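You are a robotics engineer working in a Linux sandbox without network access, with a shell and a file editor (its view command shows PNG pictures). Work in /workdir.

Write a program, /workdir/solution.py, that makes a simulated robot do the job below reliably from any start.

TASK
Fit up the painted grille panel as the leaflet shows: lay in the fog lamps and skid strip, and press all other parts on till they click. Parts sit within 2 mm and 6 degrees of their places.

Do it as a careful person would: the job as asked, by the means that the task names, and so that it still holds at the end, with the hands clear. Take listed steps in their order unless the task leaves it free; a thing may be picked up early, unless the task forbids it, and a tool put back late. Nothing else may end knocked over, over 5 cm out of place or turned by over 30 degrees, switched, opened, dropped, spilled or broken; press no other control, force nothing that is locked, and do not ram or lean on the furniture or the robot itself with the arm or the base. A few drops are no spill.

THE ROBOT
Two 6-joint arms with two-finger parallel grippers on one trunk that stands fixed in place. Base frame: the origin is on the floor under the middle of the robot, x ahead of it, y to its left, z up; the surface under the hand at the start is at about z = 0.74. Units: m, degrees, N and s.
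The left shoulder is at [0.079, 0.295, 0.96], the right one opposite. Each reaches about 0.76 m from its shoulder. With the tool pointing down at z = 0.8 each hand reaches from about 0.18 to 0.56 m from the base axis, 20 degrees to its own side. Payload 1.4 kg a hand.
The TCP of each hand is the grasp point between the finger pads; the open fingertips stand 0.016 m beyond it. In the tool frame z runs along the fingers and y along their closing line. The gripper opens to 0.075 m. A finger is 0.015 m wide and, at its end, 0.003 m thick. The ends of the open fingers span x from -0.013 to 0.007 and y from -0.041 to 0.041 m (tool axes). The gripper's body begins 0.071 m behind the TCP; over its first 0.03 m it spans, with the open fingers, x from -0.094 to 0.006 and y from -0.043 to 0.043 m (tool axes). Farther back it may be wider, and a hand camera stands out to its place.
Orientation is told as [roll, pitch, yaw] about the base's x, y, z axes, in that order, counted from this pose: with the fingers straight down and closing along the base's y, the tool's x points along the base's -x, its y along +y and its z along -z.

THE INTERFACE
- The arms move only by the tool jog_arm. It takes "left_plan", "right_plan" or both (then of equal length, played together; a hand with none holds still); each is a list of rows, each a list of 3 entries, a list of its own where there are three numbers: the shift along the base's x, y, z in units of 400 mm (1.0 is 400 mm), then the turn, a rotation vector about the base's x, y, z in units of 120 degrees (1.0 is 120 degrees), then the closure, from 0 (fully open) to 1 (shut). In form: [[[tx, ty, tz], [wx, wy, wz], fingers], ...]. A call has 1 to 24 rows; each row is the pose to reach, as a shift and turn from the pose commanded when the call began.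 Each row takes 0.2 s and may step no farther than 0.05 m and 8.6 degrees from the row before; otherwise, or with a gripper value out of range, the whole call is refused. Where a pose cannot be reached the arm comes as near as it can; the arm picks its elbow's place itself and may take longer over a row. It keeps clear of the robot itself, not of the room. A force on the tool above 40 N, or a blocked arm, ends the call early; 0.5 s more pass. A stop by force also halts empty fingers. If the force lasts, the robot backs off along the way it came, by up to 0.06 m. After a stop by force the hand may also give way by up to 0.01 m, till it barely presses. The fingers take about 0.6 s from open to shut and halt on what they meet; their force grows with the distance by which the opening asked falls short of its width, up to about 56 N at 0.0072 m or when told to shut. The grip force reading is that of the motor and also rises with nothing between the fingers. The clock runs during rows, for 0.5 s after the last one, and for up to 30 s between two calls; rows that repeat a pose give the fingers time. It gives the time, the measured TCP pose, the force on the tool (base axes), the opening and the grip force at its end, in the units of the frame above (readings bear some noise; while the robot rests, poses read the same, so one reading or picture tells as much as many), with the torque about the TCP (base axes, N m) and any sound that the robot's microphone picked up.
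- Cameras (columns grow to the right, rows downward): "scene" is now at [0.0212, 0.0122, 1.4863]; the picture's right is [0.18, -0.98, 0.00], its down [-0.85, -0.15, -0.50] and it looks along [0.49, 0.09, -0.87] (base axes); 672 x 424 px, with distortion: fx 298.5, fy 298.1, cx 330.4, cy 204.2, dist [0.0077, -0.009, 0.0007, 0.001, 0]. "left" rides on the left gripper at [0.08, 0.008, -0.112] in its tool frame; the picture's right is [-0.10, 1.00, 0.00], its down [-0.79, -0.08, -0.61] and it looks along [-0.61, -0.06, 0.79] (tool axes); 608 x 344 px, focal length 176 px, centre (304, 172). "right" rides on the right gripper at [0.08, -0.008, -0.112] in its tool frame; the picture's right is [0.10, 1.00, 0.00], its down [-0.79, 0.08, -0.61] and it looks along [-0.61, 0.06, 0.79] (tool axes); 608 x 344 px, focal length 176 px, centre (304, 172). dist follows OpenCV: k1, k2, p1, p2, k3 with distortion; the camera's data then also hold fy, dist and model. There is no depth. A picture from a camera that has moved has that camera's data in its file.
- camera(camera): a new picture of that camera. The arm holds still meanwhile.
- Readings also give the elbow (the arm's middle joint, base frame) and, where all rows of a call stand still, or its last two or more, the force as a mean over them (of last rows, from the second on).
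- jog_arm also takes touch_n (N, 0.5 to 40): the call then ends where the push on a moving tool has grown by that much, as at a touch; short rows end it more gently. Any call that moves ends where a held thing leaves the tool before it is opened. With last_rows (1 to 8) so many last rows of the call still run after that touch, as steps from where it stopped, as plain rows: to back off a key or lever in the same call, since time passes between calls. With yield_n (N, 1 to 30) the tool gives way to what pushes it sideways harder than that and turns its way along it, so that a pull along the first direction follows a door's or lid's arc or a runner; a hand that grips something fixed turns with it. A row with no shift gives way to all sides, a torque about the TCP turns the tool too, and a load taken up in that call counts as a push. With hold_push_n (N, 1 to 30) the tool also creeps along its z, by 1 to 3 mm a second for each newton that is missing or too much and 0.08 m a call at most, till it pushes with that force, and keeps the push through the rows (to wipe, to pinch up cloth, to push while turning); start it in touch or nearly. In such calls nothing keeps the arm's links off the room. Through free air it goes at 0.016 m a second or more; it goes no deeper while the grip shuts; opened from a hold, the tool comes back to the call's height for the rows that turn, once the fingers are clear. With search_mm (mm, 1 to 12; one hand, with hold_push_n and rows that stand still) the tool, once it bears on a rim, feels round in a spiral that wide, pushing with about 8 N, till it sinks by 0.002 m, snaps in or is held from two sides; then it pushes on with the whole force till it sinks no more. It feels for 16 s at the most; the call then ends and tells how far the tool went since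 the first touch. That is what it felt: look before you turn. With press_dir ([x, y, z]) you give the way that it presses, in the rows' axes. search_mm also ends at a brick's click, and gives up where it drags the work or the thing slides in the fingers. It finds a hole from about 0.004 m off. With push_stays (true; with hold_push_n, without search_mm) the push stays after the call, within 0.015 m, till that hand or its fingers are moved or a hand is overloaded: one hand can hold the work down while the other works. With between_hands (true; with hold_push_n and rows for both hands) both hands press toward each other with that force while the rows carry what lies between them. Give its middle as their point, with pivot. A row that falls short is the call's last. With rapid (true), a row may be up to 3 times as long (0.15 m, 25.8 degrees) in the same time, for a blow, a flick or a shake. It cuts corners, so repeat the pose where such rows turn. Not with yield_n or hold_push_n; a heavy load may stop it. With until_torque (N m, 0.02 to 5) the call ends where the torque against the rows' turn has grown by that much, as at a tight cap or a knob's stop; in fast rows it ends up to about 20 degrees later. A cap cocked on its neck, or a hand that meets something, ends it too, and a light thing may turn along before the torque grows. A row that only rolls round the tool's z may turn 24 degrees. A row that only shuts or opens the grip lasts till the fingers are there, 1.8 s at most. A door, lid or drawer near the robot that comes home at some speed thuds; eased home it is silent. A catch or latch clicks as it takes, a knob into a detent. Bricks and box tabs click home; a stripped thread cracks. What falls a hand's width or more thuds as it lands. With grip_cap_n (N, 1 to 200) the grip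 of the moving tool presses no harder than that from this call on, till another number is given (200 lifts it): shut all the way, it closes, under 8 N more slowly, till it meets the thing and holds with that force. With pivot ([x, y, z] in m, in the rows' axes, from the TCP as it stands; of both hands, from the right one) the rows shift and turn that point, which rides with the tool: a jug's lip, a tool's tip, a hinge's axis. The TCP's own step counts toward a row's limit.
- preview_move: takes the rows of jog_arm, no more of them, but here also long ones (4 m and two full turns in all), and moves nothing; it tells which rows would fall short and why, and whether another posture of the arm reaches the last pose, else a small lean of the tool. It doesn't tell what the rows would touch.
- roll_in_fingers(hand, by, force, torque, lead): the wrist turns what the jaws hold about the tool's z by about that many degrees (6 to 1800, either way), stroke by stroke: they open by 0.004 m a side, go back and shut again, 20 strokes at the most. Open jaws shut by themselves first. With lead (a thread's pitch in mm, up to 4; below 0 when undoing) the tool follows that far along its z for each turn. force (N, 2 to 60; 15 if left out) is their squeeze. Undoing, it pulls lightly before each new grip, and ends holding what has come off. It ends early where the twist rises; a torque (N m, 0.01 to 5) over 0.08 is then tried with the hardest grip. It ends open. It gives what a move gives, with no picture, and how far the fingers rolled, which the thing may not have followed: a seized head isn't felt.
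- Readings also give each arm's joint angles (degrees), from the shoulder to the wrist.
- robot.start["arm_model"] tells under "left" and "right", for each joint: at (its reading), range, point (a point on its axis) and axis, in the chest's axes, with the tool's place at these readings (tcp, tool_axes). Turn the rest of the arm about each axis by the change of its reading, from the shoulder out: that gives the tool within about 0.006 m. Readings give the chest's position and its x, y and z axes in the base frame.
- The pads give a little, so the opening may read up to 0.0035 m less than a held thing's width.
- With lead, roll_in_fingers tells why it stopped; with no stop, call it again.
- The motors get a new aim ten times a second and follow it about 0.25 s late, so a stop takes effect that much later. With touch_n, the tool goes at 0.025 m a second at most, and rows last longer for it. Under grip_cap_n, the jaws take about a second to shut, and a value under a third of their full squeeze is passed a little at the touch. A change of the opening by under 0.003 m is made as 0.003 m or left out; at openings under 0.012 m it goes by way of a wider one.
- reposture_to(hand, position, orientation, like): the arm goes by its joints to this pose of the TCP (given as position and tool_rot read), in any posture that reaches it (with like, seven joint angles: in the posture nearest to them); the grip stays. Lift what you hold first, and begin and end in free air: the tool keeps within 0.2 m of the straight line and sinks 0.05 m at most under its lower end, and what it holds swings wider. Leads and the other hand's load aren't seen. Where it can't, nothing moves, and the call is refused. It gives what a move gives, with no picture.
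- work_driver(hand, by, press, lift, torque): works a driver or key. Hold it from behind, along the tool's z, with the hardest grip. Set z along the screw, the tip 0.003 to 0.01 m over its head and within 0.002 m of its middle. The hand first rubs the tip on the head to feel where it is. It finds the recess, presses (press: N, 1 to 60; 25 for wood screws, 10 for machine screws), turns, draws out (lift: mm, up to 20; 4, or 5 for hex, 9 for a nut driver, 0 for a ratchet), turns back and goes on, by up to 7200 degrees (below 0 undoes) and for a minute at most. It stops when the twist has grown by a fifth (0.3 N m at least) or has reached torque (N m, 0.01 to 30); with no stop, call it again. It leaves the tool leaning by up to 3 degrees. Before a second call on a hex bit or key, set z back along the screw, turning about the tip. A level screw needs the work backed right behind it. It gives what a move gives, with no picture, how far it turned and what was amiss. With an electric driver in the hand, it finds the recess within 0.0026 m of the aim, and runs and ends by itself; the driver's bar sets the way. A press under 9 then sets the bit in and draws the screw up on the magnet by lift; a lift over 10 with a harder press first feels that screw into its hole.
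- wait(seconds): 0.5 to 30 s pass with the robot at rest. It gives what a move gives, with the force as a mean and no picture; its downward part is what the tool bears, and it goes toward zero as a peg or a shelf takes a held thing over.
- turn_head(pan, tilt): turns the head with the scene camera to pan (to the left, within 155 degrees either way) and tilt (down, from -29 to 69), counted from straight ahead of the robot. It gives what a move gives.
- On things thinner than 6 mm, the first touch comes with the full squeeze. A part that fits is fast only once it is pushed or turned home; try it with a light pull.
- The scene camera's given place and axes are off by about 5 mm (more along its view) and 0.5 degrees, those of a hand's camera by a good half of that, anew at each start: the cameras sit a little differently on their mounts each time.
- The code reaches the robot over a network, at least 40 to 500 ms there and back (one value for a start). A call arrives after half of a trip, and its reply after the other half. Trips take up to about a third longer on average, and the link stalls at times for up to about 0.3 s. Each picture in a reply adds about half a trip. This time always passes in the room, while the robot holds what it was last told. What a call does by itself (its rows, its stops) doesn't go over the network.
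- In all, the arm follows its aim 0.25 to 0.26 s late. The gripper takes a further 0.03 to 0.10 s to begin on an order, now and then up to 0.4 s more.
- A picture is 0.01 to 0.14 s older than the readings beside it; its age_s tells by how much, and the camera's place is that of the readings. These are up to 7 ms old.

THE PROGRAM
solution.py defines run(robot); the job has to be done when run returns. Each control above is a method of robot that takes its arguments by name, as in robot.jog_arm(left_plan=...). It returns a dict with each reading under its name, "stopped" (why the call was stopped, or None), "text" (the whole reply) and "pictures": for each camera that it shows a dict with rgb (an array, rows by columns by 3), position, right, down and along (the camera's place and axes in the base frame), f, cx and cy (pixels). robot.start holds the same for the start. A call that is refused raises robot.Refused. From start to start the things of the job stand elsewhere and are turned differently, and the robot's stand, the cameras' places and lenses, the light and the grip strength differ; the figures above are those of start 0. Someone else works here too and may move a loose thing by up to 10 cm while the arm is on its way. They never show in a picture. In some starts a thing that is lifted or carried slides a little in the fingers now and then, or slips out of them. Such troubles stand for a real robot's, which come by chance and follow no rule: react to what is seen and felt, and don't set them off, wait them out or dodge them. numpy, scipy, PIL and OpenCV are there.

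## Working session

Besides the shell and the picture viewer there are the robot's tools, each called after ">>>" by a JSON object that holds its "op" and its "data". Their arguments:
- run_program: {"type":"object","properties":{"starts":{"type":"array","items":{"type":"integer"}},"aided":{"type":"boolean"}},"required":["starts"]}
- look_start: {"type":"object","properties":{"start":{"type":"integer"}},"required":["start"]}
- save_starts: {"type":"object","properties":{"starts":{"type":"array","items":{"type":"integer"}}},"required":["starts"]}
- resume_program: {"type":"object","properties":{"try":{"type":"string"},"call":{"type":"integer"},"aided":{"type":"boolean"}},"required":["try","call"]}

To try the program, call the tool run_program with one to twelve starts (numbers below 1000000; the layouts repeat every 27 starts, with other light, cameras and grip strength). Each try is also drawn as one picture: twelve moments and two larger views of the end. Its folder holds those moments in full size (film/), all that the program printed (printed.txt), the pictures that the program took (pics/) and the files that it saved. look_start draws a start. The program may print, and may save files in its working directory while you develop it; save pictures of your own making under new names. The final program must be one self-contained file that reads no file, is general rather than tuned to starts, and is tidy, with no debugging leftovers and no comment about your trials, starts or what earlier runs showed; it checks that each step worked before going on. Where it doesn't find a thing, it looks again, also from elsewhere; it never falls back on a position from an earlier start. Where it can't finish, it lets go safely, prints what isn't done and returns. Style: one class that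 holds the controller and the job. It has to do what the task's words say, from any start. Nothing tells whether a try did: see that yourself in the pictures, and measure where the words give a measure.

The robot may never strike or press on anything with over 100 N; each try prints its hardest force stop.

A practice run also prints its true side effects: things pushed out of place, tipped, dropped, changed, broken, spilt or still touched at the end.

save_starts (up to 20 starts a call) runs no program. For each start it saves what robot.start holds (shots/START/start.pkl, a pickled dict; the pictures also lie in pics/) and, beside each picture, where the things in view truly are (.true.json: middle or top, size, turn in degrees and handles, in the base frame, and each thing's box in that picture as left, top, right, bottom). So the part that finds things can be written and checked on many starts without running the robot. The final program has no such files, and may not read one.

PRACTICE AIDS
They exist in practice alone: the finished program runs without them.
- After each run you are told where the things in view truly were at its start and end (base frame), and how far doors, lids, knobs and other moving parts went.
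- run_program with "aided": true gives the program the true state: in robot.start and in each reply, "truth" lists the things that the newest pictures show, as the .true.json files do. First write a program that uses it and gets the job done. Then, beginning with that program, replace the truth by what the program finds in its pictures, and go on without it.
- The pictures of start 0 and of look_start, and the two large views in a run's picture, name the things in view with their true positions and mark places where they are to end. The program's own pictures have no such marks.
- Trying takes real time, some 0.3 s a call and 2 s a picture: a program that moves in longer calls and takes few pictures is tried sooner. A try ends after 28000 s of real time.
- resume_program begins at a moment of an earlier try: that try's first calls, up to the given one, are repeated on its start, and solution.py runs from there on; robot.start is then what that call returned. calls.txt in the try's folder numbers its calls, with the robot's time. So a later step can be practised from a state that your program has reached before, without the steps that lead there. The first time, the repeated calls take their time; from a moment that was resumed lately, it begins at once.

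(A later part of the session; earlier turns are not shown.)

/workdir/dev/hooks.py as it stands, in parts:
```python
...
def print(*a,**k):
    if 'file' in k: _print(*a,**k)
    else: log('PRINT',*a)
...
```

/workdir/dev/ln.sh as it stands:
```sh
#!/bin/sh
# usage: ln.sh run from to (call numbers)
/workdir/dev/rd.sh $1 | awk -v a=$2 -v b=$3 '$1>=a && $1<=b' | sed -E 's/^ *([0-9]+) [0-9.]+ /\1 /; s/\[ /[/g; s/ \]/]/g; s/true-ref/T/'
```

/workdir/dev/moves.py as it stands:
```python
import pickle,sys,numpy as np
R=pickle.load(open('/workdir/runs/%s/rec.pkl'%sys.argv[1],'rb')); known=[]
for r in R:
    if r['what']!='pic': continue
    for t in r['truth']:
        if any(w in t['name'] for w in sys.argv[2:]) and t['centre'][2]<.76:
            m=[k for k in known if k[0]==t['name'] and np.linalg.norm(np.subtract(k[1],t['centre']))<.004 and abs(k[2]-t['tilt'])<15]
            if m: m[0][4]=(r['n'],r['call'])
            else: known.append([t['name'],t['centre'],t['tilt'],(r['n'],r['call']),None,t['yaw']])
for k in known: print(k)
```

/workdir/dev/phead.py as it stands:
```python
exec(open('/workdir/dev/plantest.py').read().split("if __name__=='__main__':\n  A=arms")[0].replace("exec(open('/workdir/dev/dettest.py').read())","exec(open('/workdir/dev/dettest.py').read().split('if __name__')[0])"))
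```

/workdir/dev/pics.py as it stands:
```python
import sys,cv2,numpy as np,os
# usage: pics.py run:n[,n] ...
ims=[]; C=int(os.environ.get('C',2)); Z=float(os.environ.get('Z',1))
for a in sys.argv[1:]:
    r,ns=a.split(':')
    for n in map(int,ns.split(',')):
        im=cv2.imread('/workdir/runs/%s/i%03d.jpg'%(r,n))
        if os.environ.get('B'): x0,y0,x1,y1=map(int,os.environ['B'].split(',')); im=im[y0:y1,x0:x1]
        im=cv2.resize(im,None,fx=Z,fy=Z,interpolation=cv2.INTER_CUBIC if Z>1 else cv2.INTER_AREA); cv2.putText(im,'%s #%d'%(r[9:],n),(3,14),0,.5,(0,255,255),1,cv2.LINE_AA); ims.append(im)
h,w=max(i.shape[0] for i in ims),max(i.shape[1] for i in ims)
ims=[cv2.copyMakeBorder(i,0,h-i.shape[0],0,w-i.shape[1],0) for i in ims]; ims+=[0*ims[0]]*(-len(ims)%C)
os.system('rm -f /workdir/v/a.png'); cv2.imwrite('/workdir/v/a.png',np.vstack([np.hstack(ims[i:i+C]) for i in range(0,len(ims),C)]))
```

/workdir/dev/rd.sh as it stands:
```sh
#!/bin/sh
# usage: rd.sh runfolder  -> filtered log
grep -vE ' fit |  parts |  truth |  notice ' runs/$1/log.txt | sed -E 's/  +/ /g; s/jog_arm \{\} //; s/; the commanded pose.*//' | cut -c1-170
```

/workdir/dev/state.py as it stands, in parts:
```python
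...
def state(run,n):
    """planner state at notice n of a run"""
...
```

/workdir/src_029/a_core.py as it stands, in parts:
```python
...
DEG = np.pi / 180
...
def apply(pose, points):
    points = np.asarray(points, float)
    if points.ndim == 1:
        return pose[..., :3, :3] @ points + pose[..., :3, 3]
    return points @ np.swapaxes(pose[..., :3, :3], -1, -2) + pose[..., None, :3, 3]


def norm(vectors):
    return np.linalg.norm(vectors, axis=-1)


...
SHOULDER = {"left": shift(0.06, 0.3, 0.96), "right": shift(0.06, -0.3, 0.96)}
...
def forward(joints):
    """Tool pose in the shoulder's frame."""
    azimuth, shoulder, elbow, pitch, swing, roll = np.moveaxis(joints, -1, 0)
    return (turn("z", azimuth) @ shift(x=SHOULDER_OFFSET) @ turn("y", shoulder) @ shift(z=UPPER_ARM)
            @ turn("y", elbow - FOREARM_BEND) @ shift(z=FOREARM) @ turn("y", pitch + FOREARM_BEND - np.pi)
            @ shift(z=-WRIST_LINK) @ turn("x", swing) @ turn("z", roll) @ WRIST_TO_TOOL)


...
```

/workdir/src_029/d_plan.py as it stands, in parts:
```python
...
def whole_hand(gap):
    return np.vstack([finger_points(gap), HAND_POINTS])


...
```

View /workdir/v/a.png

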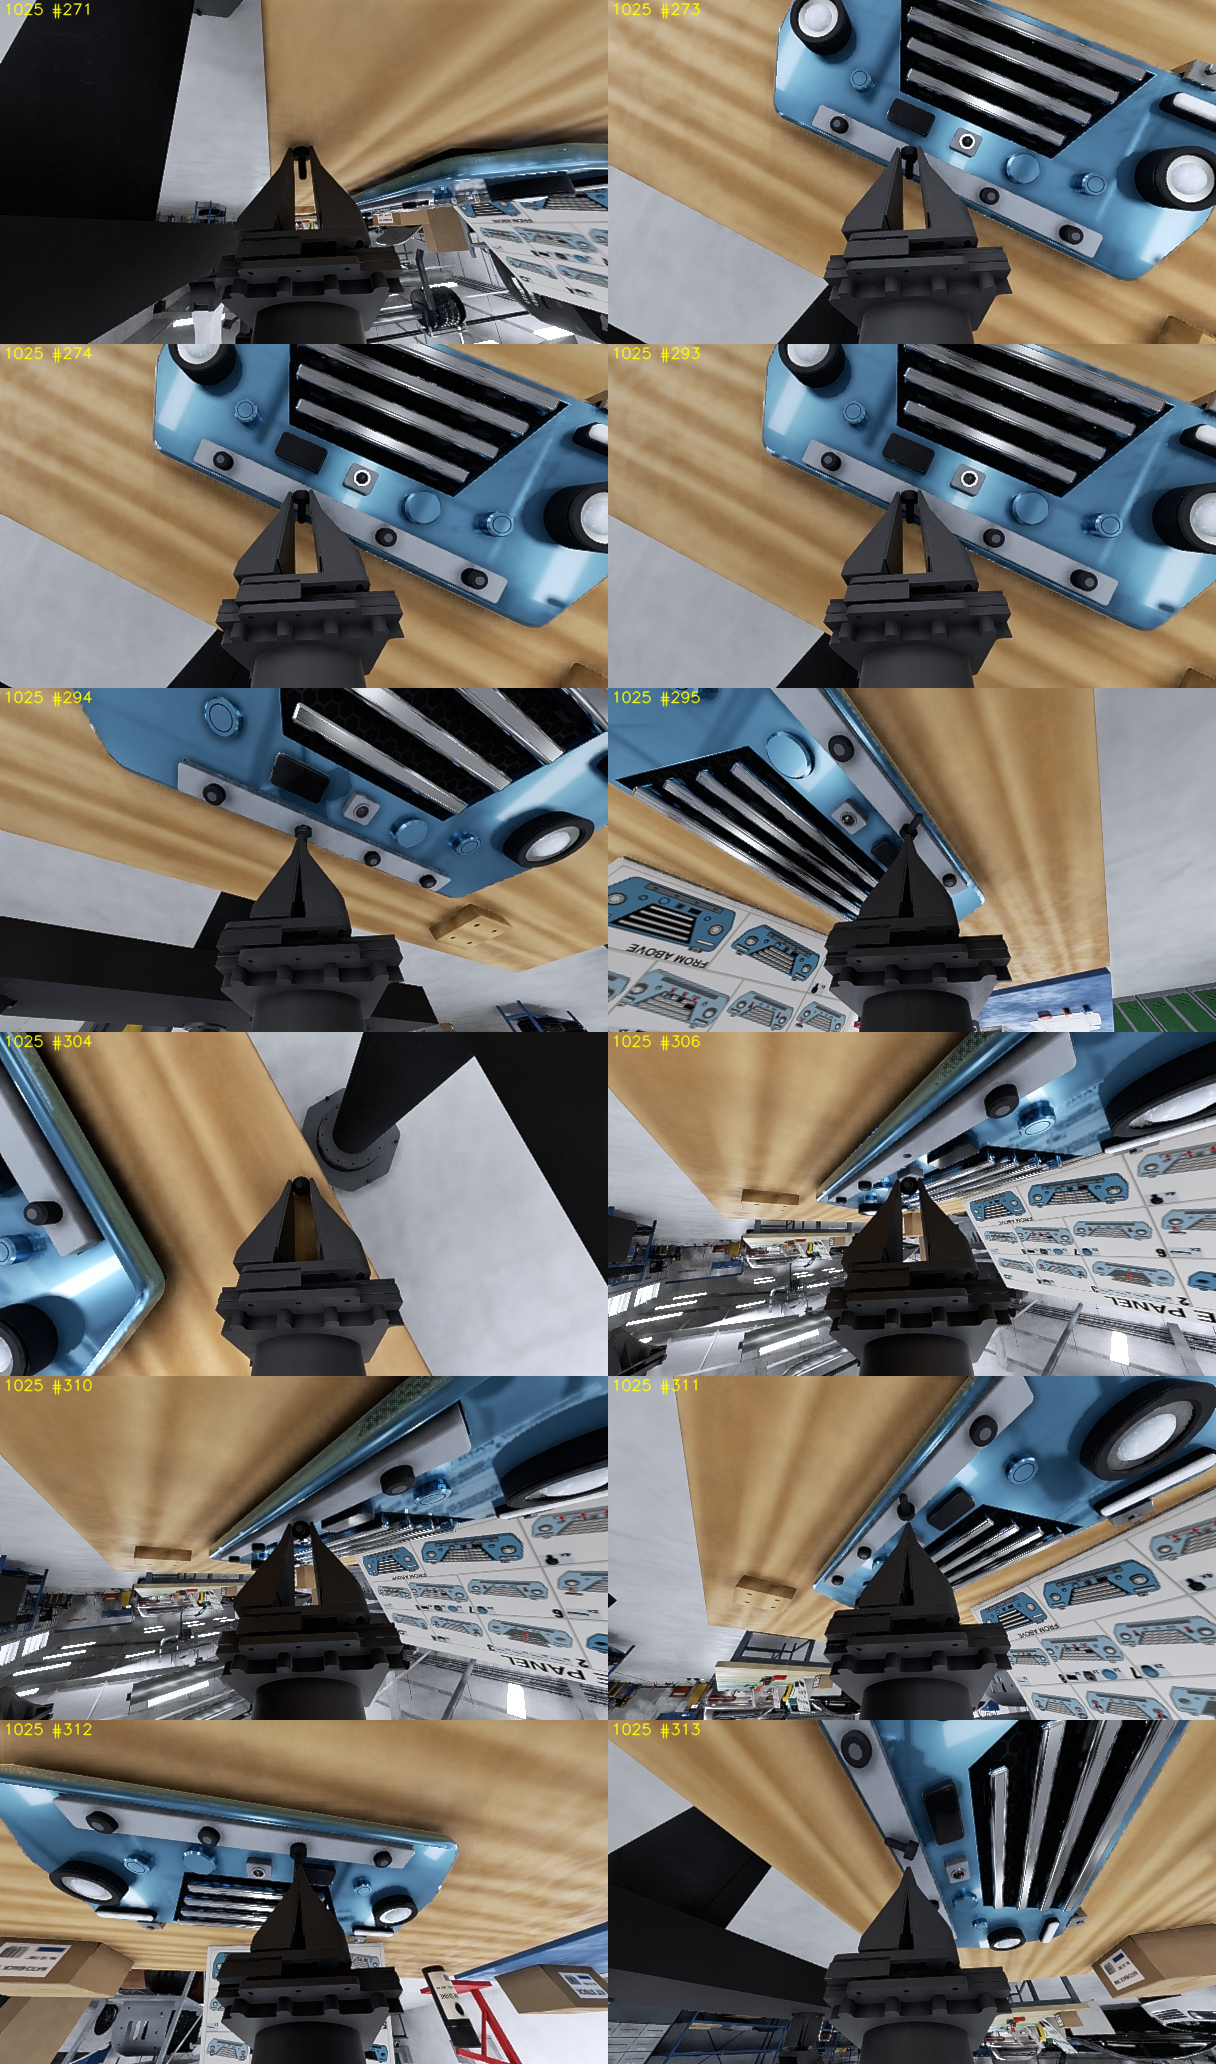

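```bash
cd /workdir && dev/ln.sh 030_start1025 890 1100 | cut -c1-170 | grep -v " at \[.*Fz" | head -60; grep -a "#27[01] fit push\|#30[234] fit push\|#269 fit push" runs/030_start1025/log.txt; C=4 B=204,60,404,230 Z=1.8 python3 dev/pics.py 030_start1025:218,247,248,252,253,256,257,260,261,265,266,267,269,270,299,300
```

```text
894 PLAN rivet right cost 14 at [438.6 -486.9] [0 -39 45] -> [0 36 147] w16 seat #215 
898 sight #216 [16.6 -0.8 19.4 2.5 0.1 2.9] 
900 felt -0.3 True
901 sight #217 [-0.5 1.1 -2.3 -0.8 0.2 -0.6] 
905 picked #218 gap 15.1 grip [-0. 0.1 0.3 -0. 0.1 -0.] 
906 F [1.3, 0.1, 1.4] w 0.0 stopped in row 13 (right hand): the held thing left the tool
906 PRINT Trouble: the right arm was held up (stopped in row 13 (right hand): the held thing left the tool
910 PLAN rivet right cost 23 at [480.1 -362.2] [0 -27 -56] -> [0 48 147] w16 seat #219 
914 sight #220 [11.3 -0.3 22.7 0.2 -0. -0.2] 
917 felt -0.5 True
918 sight #221 [-0.6 0.6 -2.4 -0.8 -0.1 -0.9] 
922 picked #222 gap 15.1 grip [-1.1 0. -0.3 0. -0.5 0.] 
933 inserted rivet
943 F [-1.8, -1.9, 18.1] w 0.0 heard: snap
944 press rivet right L1/-0 [12, 18, 3] ok
947 PLAN rivet right cost 35 at [375.6 -304.4] [0 31 -52] -> [0 -44 12] w16 seat #228 
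951 sight #229 [-14.1 1.1 21.7 0.5 0.1 -1.3] 
953 felt 3.3 True
954 sight #230 [1.2 -0.6 0.5 -0.1 0.2 -0.] 
958 picked #231 gap 15.1 grip [-0.5 0.1 1.8 -0. -0.6 0.] 
969 inserted rivet
978 F [-0.5, -0.6, 18.2] w 0.0 heard: snap
979 press rivet right L18/-0 [11, 18, 4] ok
983 PLAN rivet right cost 34 at [323.9 -500.1] [0 -35 -9] -> [0 40 132] w16 seat #237 
987 sight #238 [14.4 -0.8 20.8 -1.3 0. -2.] 
989 felt -0.6 True
990 sight #239 [-0.7 -1.6 -2.7 -0. 0.2 -0.1] 
994 picked #240 gap 15.1 grip [-0.1 -0. -1. -0. -0. -0.] 
1005 inserted rivet
1015 F [-1.0, 0.4, 17.2] w 0.0 heard: snap
1016 press rivet right L0/-0 [12, 17, 1] ok
1019 PLAN rivet right cost 29 at [474.7 -429.2] [0 -43 -20] -> [0 32 -63] w16 seat #246 
1023 sight #247 [19.5 -0.4 16.9 -0.1 -0.3 -0.1] 
1025 felt -0.4 True
1026 sight #248 [-1.9 -0.1 -1. -0.1 -0.2 -0.2] 
1030 PRINT Trouble: the fingers missed the push rivet.
1038 SURVEY #250 {} extra 0 block 1
1040 PLAN rivet right cost 34 at [486.9 -450.1] [0 -47 -52] -> [0 28 -63] w16 seat #251 
1043 sight #252 [20.1 1.1 14.9 -0.2 -0.1 0.8] 
1046 PRINT Trouble: the fingers missed the push rivet.
1051 PLAN rivet right cost 46 at [499.4 -466.2] [0 -3 -49] -> [0 -3 -77] w16 STOP [352.5 -126.6] #253 
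1054 sight #254 [2.3 1. 25.9 -0.1 0.1 -5.2] 
1056 felt -0.3 True
1057 sight #255 [0.9 -0.2 -4.7 -0.1 0.2 -0.3] 
1059 picked #255 gap 14.8 grip [0.3 -0. -5. 0.1 0. -0.] 
1075 SURVEY #258 {} extra 0 block 1
1078 PLAN rivet right cost 39 at [365.9 -106.] [0 -51 9] -> [0 24 -63] w16 seat #259 
1084 sight #260 [24.8 1.5 10. 3. 0.1 2.4] 
1086 felt -0.5 True
1087 sight #261 [0.6 0.5 -3.7 -2.1 0.4 -1.1] 
1089 PRINT Trouble: the fingers missed the push rivet.
1097 SURVEY #263 {} extra 0 block 1
1100 PLAN rivet right cost 45 at [330.5 -97.9] [0 -9 -32] -> [0 -9 76] w16 STOP [277.3 98.1] #264 
1130 2340.0       #269 fit push rivet share 0.85 len 17 surprise 1.4
1133 2343.3       #270 fit push rivet share 0.71 len 14 surprise 1.6
1138 2349.0       #271 fit push rivet share 0.65 len 6 surprise 2.6
1269 2590.7       #302 fit push rivet share 0.50 len 13 surprise 1.4
1272 2594.3       #303 fit push rivet share 0.50 len 15 surprise 1.1
1276 2598.7       #304 fit push rivet share 0.29 len 6 surprise 2.0
```

View /workdir/v/a.png

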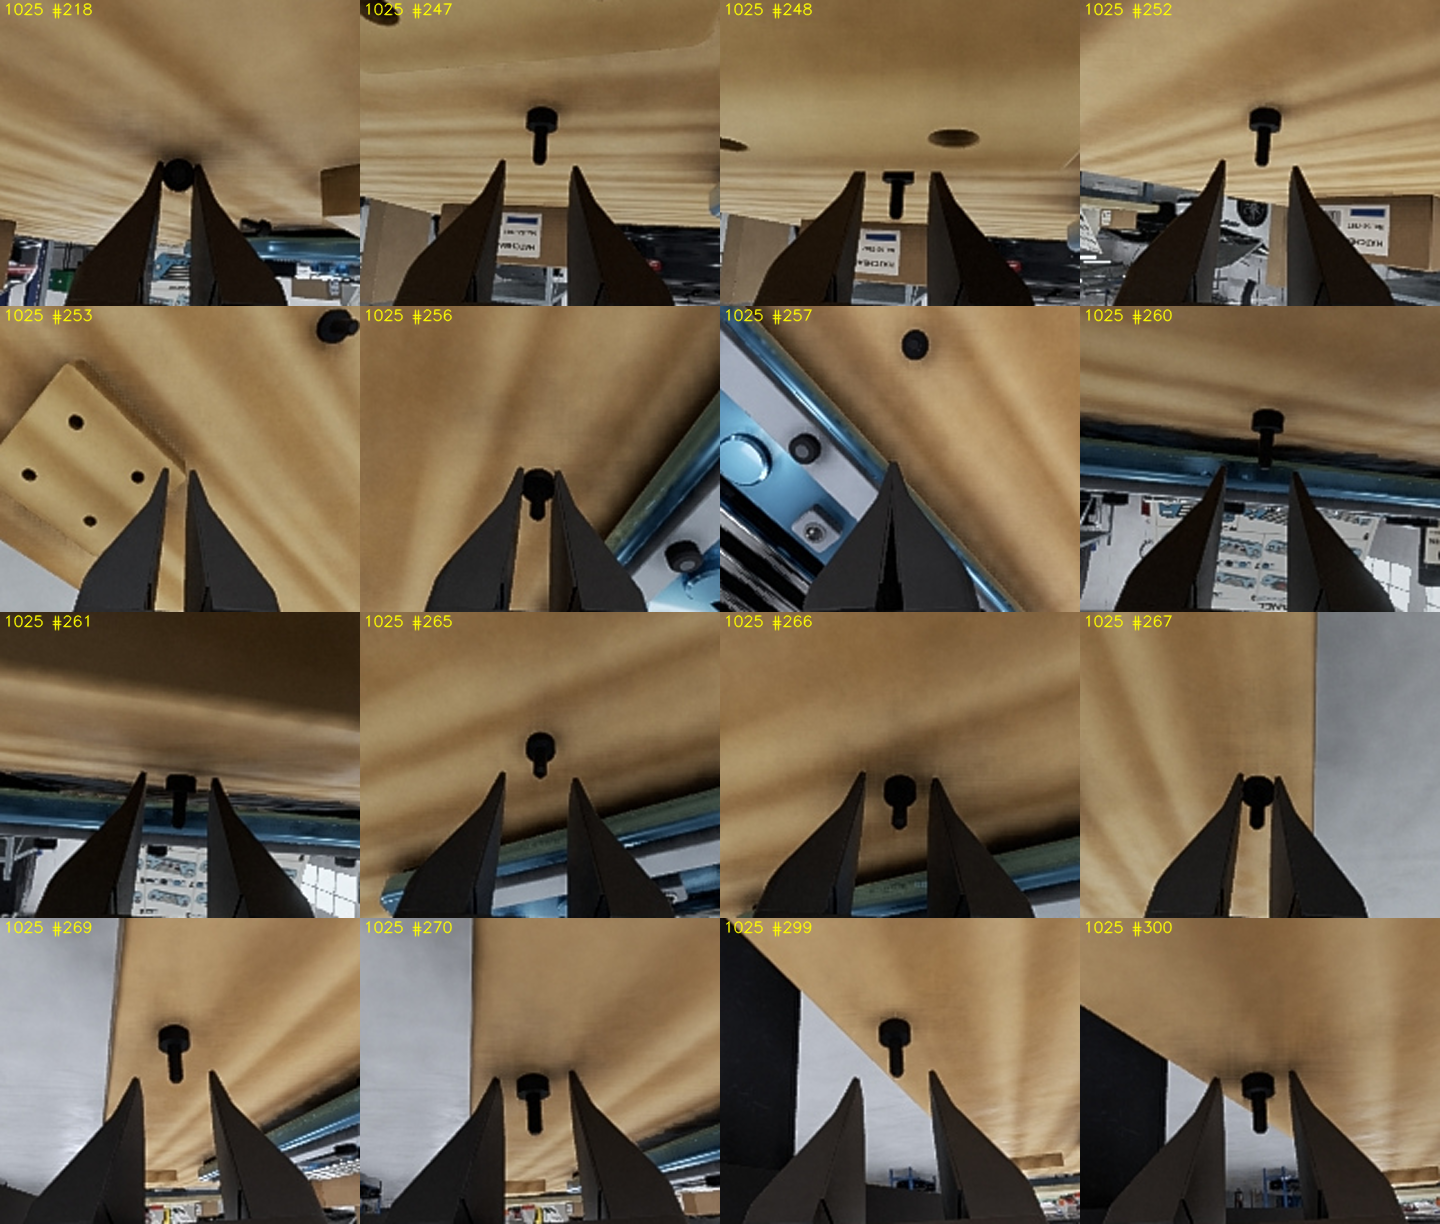

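```bash
cd /workdir && ls dev | tr '\n' ' '; echo; cat dev/lastat.py; for r in 028 030; do python3 dev/lastat.py $r | cut -c1-260; done; grep -a -h " press " runs/02[5-8]_*/log.txt runs/030*/log.txt | awk '{if(p)print p" => "$4,$NF; p=""; if($NF=="NOCLICK")p=$4" "$6}' ; Z=0.9 python3 dev/pics.py 030_start1021:16,17,18,19
```

```text
alltruth.py base0.py bias.py bodyfit.py build.sh cal.pkl cal0.pkl cal1.pkl cal7.pkl calcam.py calib.py calib2.py calib3.py camtilt.py camtilt2.py contact.py core.py crop.py depths.py detall.py dettest.py diperr.py dipq.py dips.py e1.py e2.py e21.py e22.py e25.py e3.py e4.py e5.py e6.py e7.py e8.py e9.py early.py ed.py ends.py fallen.py fallen2.py farlist.py felt.py fitfing.py fitparts.py fitshape.py fitviews.py fric.py full.py gripstat.py hooks.py hovertest.py kin.py kinlib.py lastat.py layouts.pkl lib.py lifted.py ln.sh meas.pkl mont.py moves.py near.py notice.py oldcal.py panel0.py panels.pkl phead.py pics.py pinned.py plantest.py presses.py presstest.py prevfit.py prevfit2.py rd.sh rs.sh seated.py seefit.py seepanel.py shovetest.py slatz.py slides.py slips.py stack.py state.py steers.py sunk.py topple.py tr.py trials.py vis0.py why.py 
import re,glob,sys,collections,numpy as np
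from scipy.spatial.transform import Rotation as Ro
np.set_printoptions(precision=1,suppress=True,linewidth=200)
S=collections.defaultdict(list)
for f in sorted(sum((glob.glob(f'/workdir/runs/{r}_*/log.txt') for r in sys.argv[1:]),[])):
    for l in open(f):
        m=re.search(r'PLAN (\w+).*-> \[(.*?)\]',l)
        if m: A=[]; a=-np.arcsin(Ro.from_euler('xyz',np.array(m[2].split(),float),degrees=True).as_matrix()[2,1])
        m=re.search(r' at \[(.*?)\] Fz',l)
        if m:
            x,y,z=np.array(m[1].split(),float)[:3]
            if not A: a=abs(a)*-np.sign(y)
            A.append([x,y*np.cos(a)+z*np.sin(a),z*np.cos(a)-y*np.sin(a)])
        m=re.search(r'inserted (\w+)',l)
        if m:
            S['slat' if m[1][1].isdigit() else m[1]].append([*A[-2],*A[-1],len(A)-3])
            if abs(a)>.1: print(f[-11:-8],m[1],'lean %.0f'%np.degrees(a),np.array(A[2:])[-6:,1:].ravel())
for k,v in S.items():
    v=np.array(v); p=lambda i:np.percentile(v[:,i],[0,50,90,100]); print(k,len(v),'z1',p(2),'z2',p(5),'y1',p(1),'y2',p(4),'looks',np.bincount(v[:,6].astype(int))[1:])
198 s4 lean 24 [0.9 1.2 0.9 1.3]
198 s3 lean 16 [-0.4  2.7 -0.4  2.6  2.2  4.   1.   4.6 -0.6  1.8 -1.1  1.6]
198 s2 lean 8 [ 0.   2.9 -0.2  3.5 -1.3  5.5 -1.3  5.8 -0.5  2.8 -0.7  2.8]
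219 s4 lean -8 [-0.3  3.9 -0.2  3.6  0.6  1.5  1.   2.2]
slat 46 z1 [-1.3  0.1  1.7  2.8] z2 [-0.9  0.2  2.   2.8] y1 [-1.  -0.2  0.7  1.3] y2 [-1.1 -0.2  0.6  1. ] looks [37  0  6  0  1  1  0  0  0  0  1]
fog 22 z1 [-0.2  1.1  2.7  5.3] z2 [-1.1 -0.1  1.2  2.2] y1 [-0.8 -0.1  0.3  0.7] y2 [-0.8 -0.1  0.3  0.5] looks [22]
ring 22 z1 [-3.   0.1  0.9  1.7] z2 [-2.7 -0.2  0.7  1.7] y1 [-0.8 -0.2  0.4  0.5] y2 [-0.7 -0.1  0.2  0.4] looks [22]
run 22 z1 [-0.7  0.6  1.5  1.6] z2 [-0.2  0.9  1.6  2. ] y1 [-0.9 -0.2  1.   1.7] y2 [-0.7  0.1  1.3  2.2] looks [21  0  0  0  0  1]
sens 21 z1 [0.1 1.  2.  4.9] z2 [0.1 0.9 1.4 1.9] y1 [-0.7  0.   0.6  0.6] y2 [-0.5  0.   0.4  0.5] looks [20  1]
tow 10 z1 [-0.6  0.7  1.9  2.1] z2 [-0.7  0.7  2.   2.3] y1 [-0.8 -0.1  0.2  0.5] y2 [-0.7 -0.2  0.4  0.6] looks [10]
cam 10 z1 [1.5 2.8 4.2 6.1] z2 [1.1 2.2 2.5 2.8] y1 [-2.1 -0.6  0.5  1.3] y2 [-0.6  0.5  1.3  2. ] looks [7 2 0 1]
radar 10 z1 [0.5 0.9 2.6 2.6] z2 [0.5 1.  1.9 2.4] y1 [-2.1 -0.   0.7  0.8] y2 [-1.7 -0.3  1.   1.2] looks [8 0 0 2]
strip 10 z1 [-1.3  2.   6.   7. ] z2 [0.2 2.1 3.2 4.7] y1 [-3.6  0.8  2.   2.2] y2 [-3.6  0.2  1.4  1.4] looks [0 0 8 1 0 0 0 0 0 0 0 0 0 0 0 0 0 0 1]
rivet 40 z1 [ 4.1  7.8 11.1 13.3] z2 [2.2 4.  4.8 7.2] y1 [-0.7  0.4  0.7  1.2] y2 [-0.6 -0.   0.3  0.4] looks [39  0  0  0  1]
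021 s4 lean -20 [12.9  1.4 12.2  3.  -0.  -0.2 -0.2 -0.2]
021 s3 lean -12 [-0.7  2.7 -0.9  2.9 -0.5  2.2 -0.8  2.3]
021 s2 lean 8 [0.3 3.  0.9 3.2 0.4 2.5 1.1 3.1]
025 s4 lean 8 [0.5 1.6 0.5 2.2]
slat 48 z1 [-2.4  0.2  0.8  2.5] z2 [-1.5  0.2  1.   3.1] y1 [-1.1  0.   0.6  1. ] y2 [-0.9 -0.   0.5  1.1] looks [45  0  3]
fog 23 z1 [-0.5  1.8  6.4 12.4] z2 [-1.   0.   1.6  1.9] y1 [-0.7  0.   0.5  0.7] y2 [-0.7 -0.2  0.3  0.6] looks [23]
ring 22 z1 [-1.5  0.4  1.6  3. ] z2 [-1.5  0.   0.6  0.9] y1 [-1.  -0.1  0.3  0.5] y2 [-0.3 -0.1  0.3  0.4] looks [22]
run 22 z1 [-1.3  0.8  1.5  1.7] z2 [-1.   1.2  1.8  1.9] y1 [-0.9 -0.1  0.5  0.7] y2 [-0.6  0.1  0.5  0.9] looks [19  1  0  1  1]
sens 22 z1 [0.5 0.9 2.9 4.7] z2 [-0.7  0.8  1.4  2.2] y1 [-0.5 -0.2  0.6  0.7] y2 [-0.8 -0.1  0.3  0.6] looks [22]
tow 11 z1 [-1.3  0.9  1.3  1.4] z2 [-1.1  1.   1.3  1.4] y1 [-0.8  0.1  0.5  0.7] y2 [-0.6  0.1  0.5  0.6] looks [10  0  0  1]
cam 11 z1 [1.8 2.8 3.6 4.6] z2 [0.7 2.  2.8 3. ] y1 [-2.7 -1.  -0.1  0.1] y2 [-0.9  0.1  0.6  1. ] looks [11]
radar 11 z1 [-0.   1.2  2.   2.2] z2 [0.1 1.1 2.1 2.6] y1 [-0.6  0.2  0.9  0.9] y2 [-0.6  0.   1.1  1.1] looks [10  0  0  0  0  0  0  1]
strip 11 z1 [-0.6  0.8  4.4  6.5] z2 [-0.3  1.2  3.9  5.4] y1 [-1.8  0.4  1.4  1.5] y2 [-2.   0.3  1.1  1.3] looks [0 0 9 1 0 0 0 0 0 0 1]
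rivet 45 z1 [ 4.3  8.  10.2 14.5] z2 [2.8 4.3 5.4 9.4] y1 [-1.2  0.4  0.7  1. ] y2 [-1.1  0.   0.4  0.6] looks [43  0  1  0  0  0  0  0  0  0  0  0  0  0  0  0  0  0  1]
s4 L46/-0 => s4 NOCLICK
s4 L43/-0 => s4 ok
s2 L13/-0 => s2 NOCLICK
s2 L22/-0 => s2 ok
rivet L0/-0 => rivet NOCLICK
rivet L0/-0 => rivet ok
rivet L0/-0 => rivet NOCLICK
rivet L0/0 => rivet NOCLICK
rivet L14/0 => rivet NOCLICK
```

View /workdir/v/a.png

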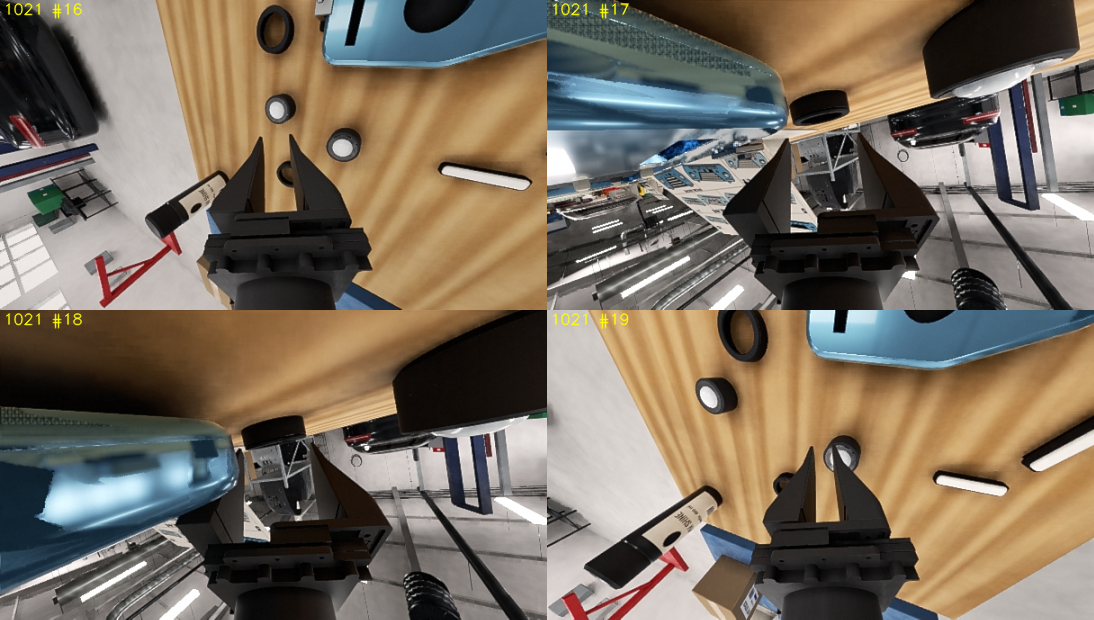

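```bash
cd /workdir && python3 dev/moves.py 030_start1019 ring | head -5; python3 dev/moves.py 030_start1020 radar | head -3; python3 dev/moves.py 030_start1015 running | head -6;  python3 dev/moves.py 030_start1021 "long chrome" | head -8; cat dev/steers.py dev/state.py; cat dev/e25.py; python3 dev/steers.py 030_start1021 56 71
```

```text
['lamp ring', [0.386, 0.482, 0.749], 0, (1, 6), (75, 287), -65.0]
['lamp ring', [0.581, 0.266, 0.749], 0, (1, 6), (81, 312), -108.0]
['lamp ring', [0.633, 0.295, 0.749], 0, (82, 315), (86, 330), -108.0]
['radar cover', [0.311, -0.207, 0.748], 0, (1, 6), (155, 665), 77.0]
['radar cover', [0.333, -0.143, 0.749], 0, (156, 669), (161, 694), 79.0]
['running lamp', [0.649, 0.431, 0.749], 0, (1, 6), (100, 401), -93.0]
['running lamp', [0.465, 0.321, 0.749], 0, (1, 6), (92, 363), 111.0]
['running lamp', [0.279, 0.09, 0.749], 0, (102, 418), None, 145.0]
['running lamp', [0.237, 0.053, 0.748], 90, (103, 421), (108, 441), 151.0]
['running lamp', [0.272, 0.248, 0.749], 0, (110, 458), (113, 472), -64.0]
['long chrome slat', [0.462, -0.066, 0.747], 0, (1, 6), (25, 124), 93.0]
['long chrome slat', [0.463, -0.091, 0.747], 0, (26, 136), (28, 147), 93.0]
['long chrome slat', [0.462, -0.057, 0.747], 0, (29, 153), (31, 158), 92.0]
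['long chrome slat', [0.461, -0.037, 0.747], 0, (32, 165), (34, 171), 92.0]
['long chrome slat', [0.46, -0.009, 0.747], 0, (35, 178), (38, 194), 91.0]
['long chrome slat', [0.339, 0.279, 0.747], 0, (40, 214), (57, 278), -96.0]
exec(open('/workdir/dev/lib.py').read())
np.set_printoptions(precision=0)
R=pickle.load(open(f'/workdir/runs/{sys.argv[1]}/rec.pkl','rb'))
for r in R:
    if r['what']=='steer' and int(sys.argv[2])<=r['call']<=int(sys.argv[3]):
        print(r['call'],r['arm'],r['by'][-3:],'q',r['q']/DEG,(SHOULDER[r['arm']]@forward(r['q']))[:3,3]/MM)
exec(open('/workdir/dev/phead.py').read())
KN={k.name:k for k in LEAFLET}
def recpic(run,R,n):
    r=next(r for r in R if r['what']=='pic' and r['n']==n)
    return read_picture(dict(r['data'],rgb=cv2.imread(f'/workdir/runs/{run}/i{n:03d}.jpg')[...,::-1]))
def state(run,n):
    """planner state at notice n of a run"""
    R=pickle.load(open(f'/workdir/runs/{run}/rec.pkl','rb')); N=[r for r in R if r['what']=='notice']
    pic=recpic(run,R,N[0]['n']); pic.pose=N[0]['pose']; v=lay_out(pic,[(PANEL,N[0]['panel']),(PLATFORM,shift())]); bulky=set_aside_bulky(v)
    r=[r for r in N if r['n']<=n][-1]; parts=[SimpleNamespace(kind=KN[k],pose=p,fitted=f,tilt=t,fallen=t in KN[k].falls) for k,p,f,t in r['parts']]
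    s=SimpleNamespace(R=R,panel=r['panel'],parts=parts,blocks=find_block(v),ground=np.float32((TABLE_Z+.25)*bulky),table=~grown(~v.table,.02),arms=arms())
    s.room=lambda q=None:make_room([(PANEL,s.panel)]+s.blocks+bodies_of(without(parts,[q])),s.ground,s.table,[])
    s.near=lambda x,y:min([p for p in parts if not p.fitted],key=lambda p:norm(p.pose[:2,3]-[x,y]))
    return s
def rpy(T): return Rotation.from_matrix((T@FINGERS_DOWN)[:3,:3]).as_euler('xyz',degrees=True).round().astype(int)
def tell(pl): print('cost %.0f'%pl.cost,pl.arm.name,rpy(pl.part.pose@pl.approach),'->',rpy(pl.end@pl.grip),'w%.0f'%(pl.width/MM),'seat' if pl.seat is not None else pl.end[:2,3])
CAP=1500
def body(j):
    rb=j.robot.r; arm=j.arms[1]; j.park(j.arms[0]); rng=np.random.default_rng(int(abs(rb.start['left_position'][0])*1e5))
    j.cross(arm,backward(inverse(SHOULDER['right'])@shift(.38,-.25,.82)@FINGERS_DOWN)); u=rng.uniform; out=[]
    n=60000
    T=shift(u(.13,.26,n),u(-.42,.15,n),u(.755,.81,n))@turn('z',(b:=u(-1.2,1.2,n)))@turn('y',u(-.1,.85,n))@turn('z',u(-2,2,n)-b)@FINGERS_DOWN
    ok=np.ones(n,bool)
    for dx in (0,.1):
        q=backward(inverse(SHOULDER['right'])@shift(dx)@T); ok&=np.minimum(q-JOINT_LOW,JOINT_HIGH-q).min(1)>5*DEG
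    for t in T[ok]:
        gap=.026 if len(out)<900 else 0.0
        if arm.opening!=gap: j.set_jaws(arm,gap)
        g=platform_gap(apply(t,np.vstack([finger_points(gap),HAND_POINTS])))
        if not -.012<g<.03: continue
        rows=[[(s[:3]/.4).tolist(),(s[3:]/DEG/120).tolist(),float(1-gap/WIDEST)] for s in difference(shift([.1,0])@t,arm.command)]
        out.append((t,gap,rb.preview_move(right_plan=rows)['text'][:200]))
        if len(out)%100==0: _pk.dump(out,open('prev.pkl','wb'))
        if len(out)>=1400 or _time.time()-_S.t0>900: break
    _pk.dump(out,open('prev.pkl','wb')); _print(len(out))
56 left ['straddle', 'settle', 'go'] q [-14.  83.  30.  11.  -8. -16.] [743. 117. 785.]
57 left ['g', 'touch_down', 'go'] q [-14.  86.  26.   9.  -9. -16.] [751. 118. 776.]
59 left ['pick', 'settle', 'go'] q [-14.  86.  27.  10.  -8. -16.] [750. 120. 777.]
60 left ['pick', 'settle', 'go'] q [-14.  86.  26.  10.  -9. -16.] [750. 120. 777.]
61 left ['pick', 'settle', 'go'] q [-14.  87.  25.  11.  -9. -16.] [750. 120. 776.]
62 left ['pick', 'settle', 'go'] q [-14.  87.  25.  10.  -9. -16.] [751. 119. 776.]
63 left ['pick', 'settle', 'go'] q [-14.  86.  28.   8.  -8. -16.] [752. 119. 776.]
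64 left ['pick', 'settle', 'go'] q [-14.  86.  28.   8.  -9. -16.] [752. 119. 776.]
67 left ['let_go', 'rise', 'go'] q [-14.  83.  29.  11.  -9. -16.] [748. 121. 793.]
69 left ['view_spots', 'travel', 'cross'] q [ -1.  55.  60.  45.  -6. 102.] [627. 229. 839.]
71 left ['view_spots', 'travel', 'cross'] q [  0.  66.  41.  52. -16.  96.] [658. 215. 845.]
```

```bash
cd /workdir && cat dev/phead.py; cat > dev/swept.py <<'E'
exec(open('/workdir/dev/state.py').read())
R=pickle.load(open('/workdir/runs/030_start1021/rec.pkl','rb'))
for r in R:
    if r['what']=='steer' and r['call'] in (64,67,69):
        for q in np.vstack([r['q0'],r['w']])[:14]:
            P=apply(SHOULDER['left']@forward(q),whole_hand(.03)); d=norm(P[:,:2]-[.735,.225])-.024
            near=d<.012
            print(r['call'],(q/DEG).round(),(SHOULDER['left']@forward(q))[:3,3].round(3),'lowest over lamp',(P[near,2].min()-.776).round(3) if near.any() else None)
            if r['call']<69: break
E
OMP_NUM_THREADS=1 timeout 100 python3 dev/swept.py; cat dev/e22.py | head -20
```

```text
exec(open('/workdir/dev/plantest.py').read().split("if __name__=='__main__':\n  A=arms")[0].replace("exec(open('/workdir/dev/dettest.py').read())","exec(open('/workdir/dev/dettest.py').read().split('if __name__')[0])"))
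64 [-14.  86.  28.   8.  -8. -16.] [0.75 0.12 0.78] lowest over lamp None
67 [-14.  86.  28.   7.  -9. -16.] [0.75 0.12 0.77] lowest over lamp None
69 [-14.  83.  29.  11.  -9. -16.] [0.75 0.12 0.79] lowest over lamp None
69 [-14.  80.  29.  14.  -9. -16.] [0.75 0.12 0.82] lowest over lamp None
69 [-14.  80.  29.  14.  -9. -16.] [0.75 0.12 0.82] lowest over lamp None
69 [-13.  78.  30.  16.  -9. -10.] [0.74 0.13 0.82] lowest over lamp None
69 [-12.  77.  31.  18.  -8.  -4.] [0.73 0.13 0.82] lowest over lamp None
69 [-12.  76.  32.  20.  -8.   2.] [0.73 0.14 0.82] lowest over lamp 0.127
69 [-11.  75.  33.  22.  -8.   7.] [0.72 0.14 0.82] lowest over lamp 0.123
69 [-10.  74.  35.  24.  -8.  13.] [0.71 0.15 0.82] lowest over lamp 0.119
69 [-10.  73.  37.  25.  -8.  19.] [0.71 0.15 0.82] lowest over lamp 0.107
69 [-9. 72. 38. 27. -8. 25.] [0.7  0.15 0.82] lowest over lamp 0.103
69 [-9. 70. 40. 28. -8. 31.] [0.69 0.16 0.82] lowest over lamp 0.083
69 [-8. 69. 42. 29. -7. 37.] [0.69 0.16 0.82] lowest over lamp 0.095
69 [-7. 68. 43. 30. -7. 43.] [0.68 0.17 0.82] lowest over lamp 0.099
69 [-7. 67. 45. 32. -7. 49.] [0.68 0.17 0.82] lowest over lamp 0.104
CAP=1500
def tr(j,part,c=None):
    j.take_picture('scene') if c is None else None
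    t=true_part(j,part.kind,middle(part)); return t
def rshoulder(p): return min(norm(middle(p)[:2]-s[:2,3]) for s in SHOULDER.values())
def dragtest(j,part,beyond,deep):
    kind=part.kind; c=middle(part)
    spots=c*[1,1,0]+[[x,y,TABLE_Z+.01] for x in (-.03,0,.03) for y in (-.03,0,.03)]
    j.view_spots(spots,np.ones(9),j.arms,[part]); L=[p for p in of_kind(j.loose,kind) if norm(middle(p)-c)<.03]
    if not L: return
    part=L[0]; c=middle(part); t0=true_part(j,kind,c); j.take_stock(part)
    top=apply(part.pose,kind.shape.corners)[:,2].max(); best=[]
    free=j.room.table&~grown(j.room.fine>0,5*MM)
    for arm in j.arms:
        b=heading(c-SHOULDER[arm.name][:3,3])
        for a in (0,25,-25,50,-50):
            way=-0.045*turn('z',b+a*DEG)[:3,0]
            if not free[map_cells(apply(part.pose,kind.shape.points)+np.linspace(.2,1,5)[:,None,None]*way)].all(): continue
            T=np.array([shift(*(c[:2]-beyond*unit(way)[:2]),top)@turn('z',b)@turn('y',-l*DEG)@turn('z',r*DEG)@FINGERS_DOWN@shift(0,0,-FINGER_LENGTH) for l in range(42,60,2) for r in (-90,90)])
            cost=pose_costs(arm,j.room,T,0.)+pose_costs(arm,j.room,shift(*way)@T,0.)+abs(a)
```

```bash
cd /workdir && for f in runs/01[6-9]_*/log.txt runs/02*/log.txt runs/030*/log.txt; do grep -a -h " press \|TAKEBACK" $f | awk -v f=$f '{if(p)print f,p" => "$3,$4,$NF; p=""; if($NF=="NOCLICK")p=$4" "$6}'; done | sed 's/runs.//; s/.log.txt//' | head -50; grep -a -h "passed its limit at" runs/02*/log.txt runs/030*/log.txt | grep -a -v PRINT | grep -a -o "limit at [0-9]* N" | sort | uniq -c; grep -a -h " press " runs/02[3-8]*/log.txt runs/030*/log.txt | grep -a " ok" | awk '{print NF-7}' | sort -n | uniq -c
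```

```text
017_start14 s4 L12/-0 => press s4 NOCLICK
017_start14 s4 L20/0 => press s4 NOCLICK
017_start14 s4 L24/-0 => press s4 NOCLICK
017_start14 s4 L24/-0 => press s4 ok
017_start23 s2 L20/0 => press s2 NOCLICK
017_start23 s2 L12/-0 => press s2 NOCLICK
017_start23 s2 L20/1 => press s2 NOCLICK
017_start23 s2 L8/0 => press s2 NOCLICK
017_start23 s2 L12/-1 => press s2 NOCLICK
017_start24 run L34/1 => press run NOCLICK
017_start24 run L37/-1 => press run NOCLICK
017_start24 run L37/0 => press run ok
017_start25 rivet L1/-0 => press rivet NOCLICK
017_start25 rivet L1/-1 => press rivet NOCLICK
017_start25 rivet L1/-0 => press rivet NOCLICK
017_start25 rivet L1/-1 => press rivet NOCLICK
017_start25 rivet L0/0 => press rivet NOCLICK
018_start12 s3 L0/0 => press s3 NOCLICK
018_start12 s3 L0/-0 => TAKEBACK gap 11.2
018_start12 s3 L0/-0 => press s3 NOCLICK
018_start12 s3 L1/1 => TAKEBACK gap 10.9
018_start12 s3 L0/0 => press s3 NOCLICK
018_start12 s3 L0/0 => TAKEBACK gap 10.9
018_start22 s4 L36/0 => press s4 NOCLICK
018_start22 s4 L37/-0 => TAKEBACK gap 0.0
018_start3 s3 L29/0 => press s3 NOCLICK
018_start3 s3 L30/-0 => TAKEBACK gap 11.2
019_start43 s4 L25/-0 => press s4 NOCLICK
019_start43 s4 L12/-0 => TAKEBACK gap 10.9
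019_start45 run L1/0 => press run NOCLICK
019_start45 run L7/-0 => TAKEBACK gap 14.6
019_start45 cam L3/1 => press cam NOCLICK
019_start45 cam L7/-1 => TAKEBACK gap 25.0
019_start47 s2 L24/-0 => press s2 NOCLICK
019_start47 s2 L27/0 => TAKEBACK gap 10.6
020_start62 rivet L1/0 => press rivet NOCLICK
020_start62 rivet L0/-0 => TAKEBACK gap 0.0
020_start65 s4 L22/-0 => press s4 NOCLICK
020_start65 s4 L25/-0 => TAKEBACK gap 0.0
020_start66 run L1/1 => press run NOCLICK
020_start66 run L1/0 => TAKEBACK gap 14.7
020_start66 run L13/1 => press run ok
020_start78 run L35/-0 => press run NOCLICK
020_start78 run L40/-2 => TAKEBACK gap 70.7
023_start184 s3 L30/-0 => press s3 NOCLICK
023_start184 s3 L33/-0 => TAKEBACK gap 0.0
027_start198 s4 L46/-0 => press s4 NOCLICK
027_start198 s4 L43/-0 => TAKEBACK gap 0.0
028_start220 s2 L13/-0 => press s2 NOCLICK
028_start220 s2 L22/-0 => TAKEBACK gap 10.7
      2 limit at 111 N
     26 limit at 40 N
      2 limit at 48 N
     59 2
    624 3
      1 7
```

```bash
cd /workdir && sed -n '/^def trace/,/^def find_panel/p' src/c_vision.py; cat dev/fallen.py dev/why.py
```

```text
def trace(picture, belief, place, bodies, others):
    """Fits the outline of bodies to a picture.

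    place(states) gives the pose of the bodies' common frame in the camera's; others, in the camera's frame, may
    hide them. Returns the new belief, with the share and the length of the outline that was found.
    """
    def edges_at(state):
        pose = place(state)
        edges = outline(picture, moved(pose, bodies), others)
        edges.points = apply(inverse(pose), edges.points)
        return edges

    def misfit(states):
        return ((project(picture, apply(place(states), edges.points)) - targets) * edges.across).sum(-1)

    unseen = SimpleNamespace(mean=belief.mean, cov=belief.cov, surprise=0.0, share=0.0, length=0.0)
    edges = edges_at(belief.mean)
    if edges.weight.sum() < 4 or len(edges.points) < 6:
        return unseen
    state = search(picture, belief, place, edges)
    image = cv2.GaussianBlur(picture.rgb, (0, 0), 0.7)
    for reach in (3, 2, 1.5):
        edges = edges_at(state)
        if edges.weight.sum() < 4:
            return unseen
        pixels = project(picture, apply(place(state), edges.points))
        offsets = np.arange(-reach - 1, reach + 1.1, 0.5)
        profile = (sample(image, pixels + offsets[:, None, None] * edges.across) * edges.contrast).sum(-1)
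        slope = profile[2:] - profile[:-2]
        peaks = np.where((slope[1:-1] >= slope[2:]) & (slope[1:-1] > slope[:-2]), slope[1:-1], 0)
        index, column = (peaks / (1 + (offsets[2:-2, None] / reach) ** 2)).argmax(0), np.arange(len(pixels))
        before, peak, after = (slope[index + k, column] for k in range(3))
        fine = np.clip(0.25 * (after - before) / np.maximum(2 * peak - before - after, 1e-6), -0.25, 0.25)
        targets = pixels + (offsets[index + 2] + fine)[:, None] * edges.across
        weight = edges.weight * np.clip((peaks[index, column] - 4) / 8, 1e-6, 1)
        sigma = 0.3 * np.sqrt((1 + weight.sum() / 60) / weight)
        fit = adjust(belief, misfit, sigma, state, outlier=0.6 * reach, shared=0.2)
        state = fit.mean
    fit.length = weight @ (np.abs(misfit(state)) < 1)
    fit.share = fit.length / edges.weight.sum()
    return fit


def top_view(picture, image, xs, ys, z):
    """An image of the picture, laid out on a level grid with x along its rows."""
    grid = np.stack(np.broadcast_arrays(xs[:, None], ys[None], z), -1)
    return sample(image, project(picture, apply(inverse(picture.pose), grid)))


def find_panel(picture):
__name__='x'; exec(open('/workdir/dev/notice.py').read())
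usual={'front camera':(90,73,74),'push rivet':(75,0)}
for a in sys.argv[1:]:
    r,*ns=a.split(':'); R=Rec(r); N=[e['n'] for e in R.R if e['what']=='notice']; cnt=0; t0=time.time()
    if ns: lo,hi=map(int,ns[0].split('-')); N=[n for n in N if lo<=n<=hi]
    for n in N:
        e,p,view,kinds=replay(R,n); bulky=set_aside_bulky(view); found=find_things(view,[k for k in LEAFLET if any(k is x for x in kinds)])
        T=[t for t in R.pics[n]['truth'] if t['name'] in KINDS]; cnt+=len(found)
        F=[t for t in T if t['centre'][2]<.7585 and min(abs(t['tilt']-u) for u in usual.get(t['name'],(0,)))>25]
        for m in found:
            near=[t for t in T if norm(middle(m[0])[:2]-t['centre'][:2])<.02]
            if m[0].fallen or any(t in F for t in near):
                print(r[4:],n,R.pics[n]['cam'],brief(m[:2]),'yaw %d'%(m[0].yaw/DEG%360),'q%.2f'%m[0].quality,'| T',[(SHORT[t['name']],t['tilt'],t['yaw']%360) for t in near],flush=True)
        for t in F:
            if view.seen[map_cells(np.array(t['centre']))] and not any(norm(middle(m[0])[:2]-t['centre'][:2])<.02 for m in found): print(r[4:],n,'MISS',SHORT[t['name']])
    print(r,len(N),'views',cnt,'sightings %.0fs'%(time.time()-t0),flush=True)
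__name__='x'; exec(open('/workdir/dev/notice.py').read())
ims=[]; H=int(os.environ.get('H',33))
for a in sys.argv[1:]:
    r,ns,xy=a.split(':'); R=Rec(r); c=np.array([*map(float,xy.split(',')),.748]); i,j=map_cells(c)
    N=[e['n'] for e in R.R if e['what']=='notice']
    for n in ([k for k in N if int(ns.split('-')[0])<=k<=int(ns.split('-')[1])] if '-' in ns else map(int,ns.split(','))):
        e,p,view,kinds=replay(R,n); bulky=set_aside_bulky(view); K=[k for k in LEAFLET if any(k is x for x in kinds)]
        if view.seen[i-8:i+9,j-8:j+9].mean()<.2: continue
        solid=~grown(view.evidence[WOOD]<=0,2.5*MM); bridged=view.present|grown(view.present,.025)&~view.seen; out=[]
        for cells in patches_of(bridged):
            cells=cells[view.present[tuple(cells.T)]]
            if len(cells) and norm(cells-[i,j]).min()<10:
                m=match_patch(view,cells,K); out.append('[n%d solid%d '%(len(cells),solid[tuple(cells.T)].sum())+' '.join('%s/%d q%.2f s%d'%(SHORT[x.kind.name],x.tilt/DEG,x.quality,x.score) for x in m[:2])+']')
        print(r[4:],n,*out,brief([m[0] for m in find_things(view,K) if norm(middle(m[0])-c)<H*.0015]),flush=True)
        box=(i-H,i+H,j-H,j+H); a=topim(p,view,[],None,box); b=np.uint8(np.dstack([view.evidence[int(os.environ.get('E',1))]*127+128]*3))[box[0]:box[1],box[2]:box[3]][::-1,::-1]
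        ims.append(label(cv2.resize(np.vstack([a,b]),(150,300),interpolation=cv2.INTER_NEAREST if H<50 else cv2.INTER_AREA),'#%d'%n))
save('a',grid(ims[:14],7))
```

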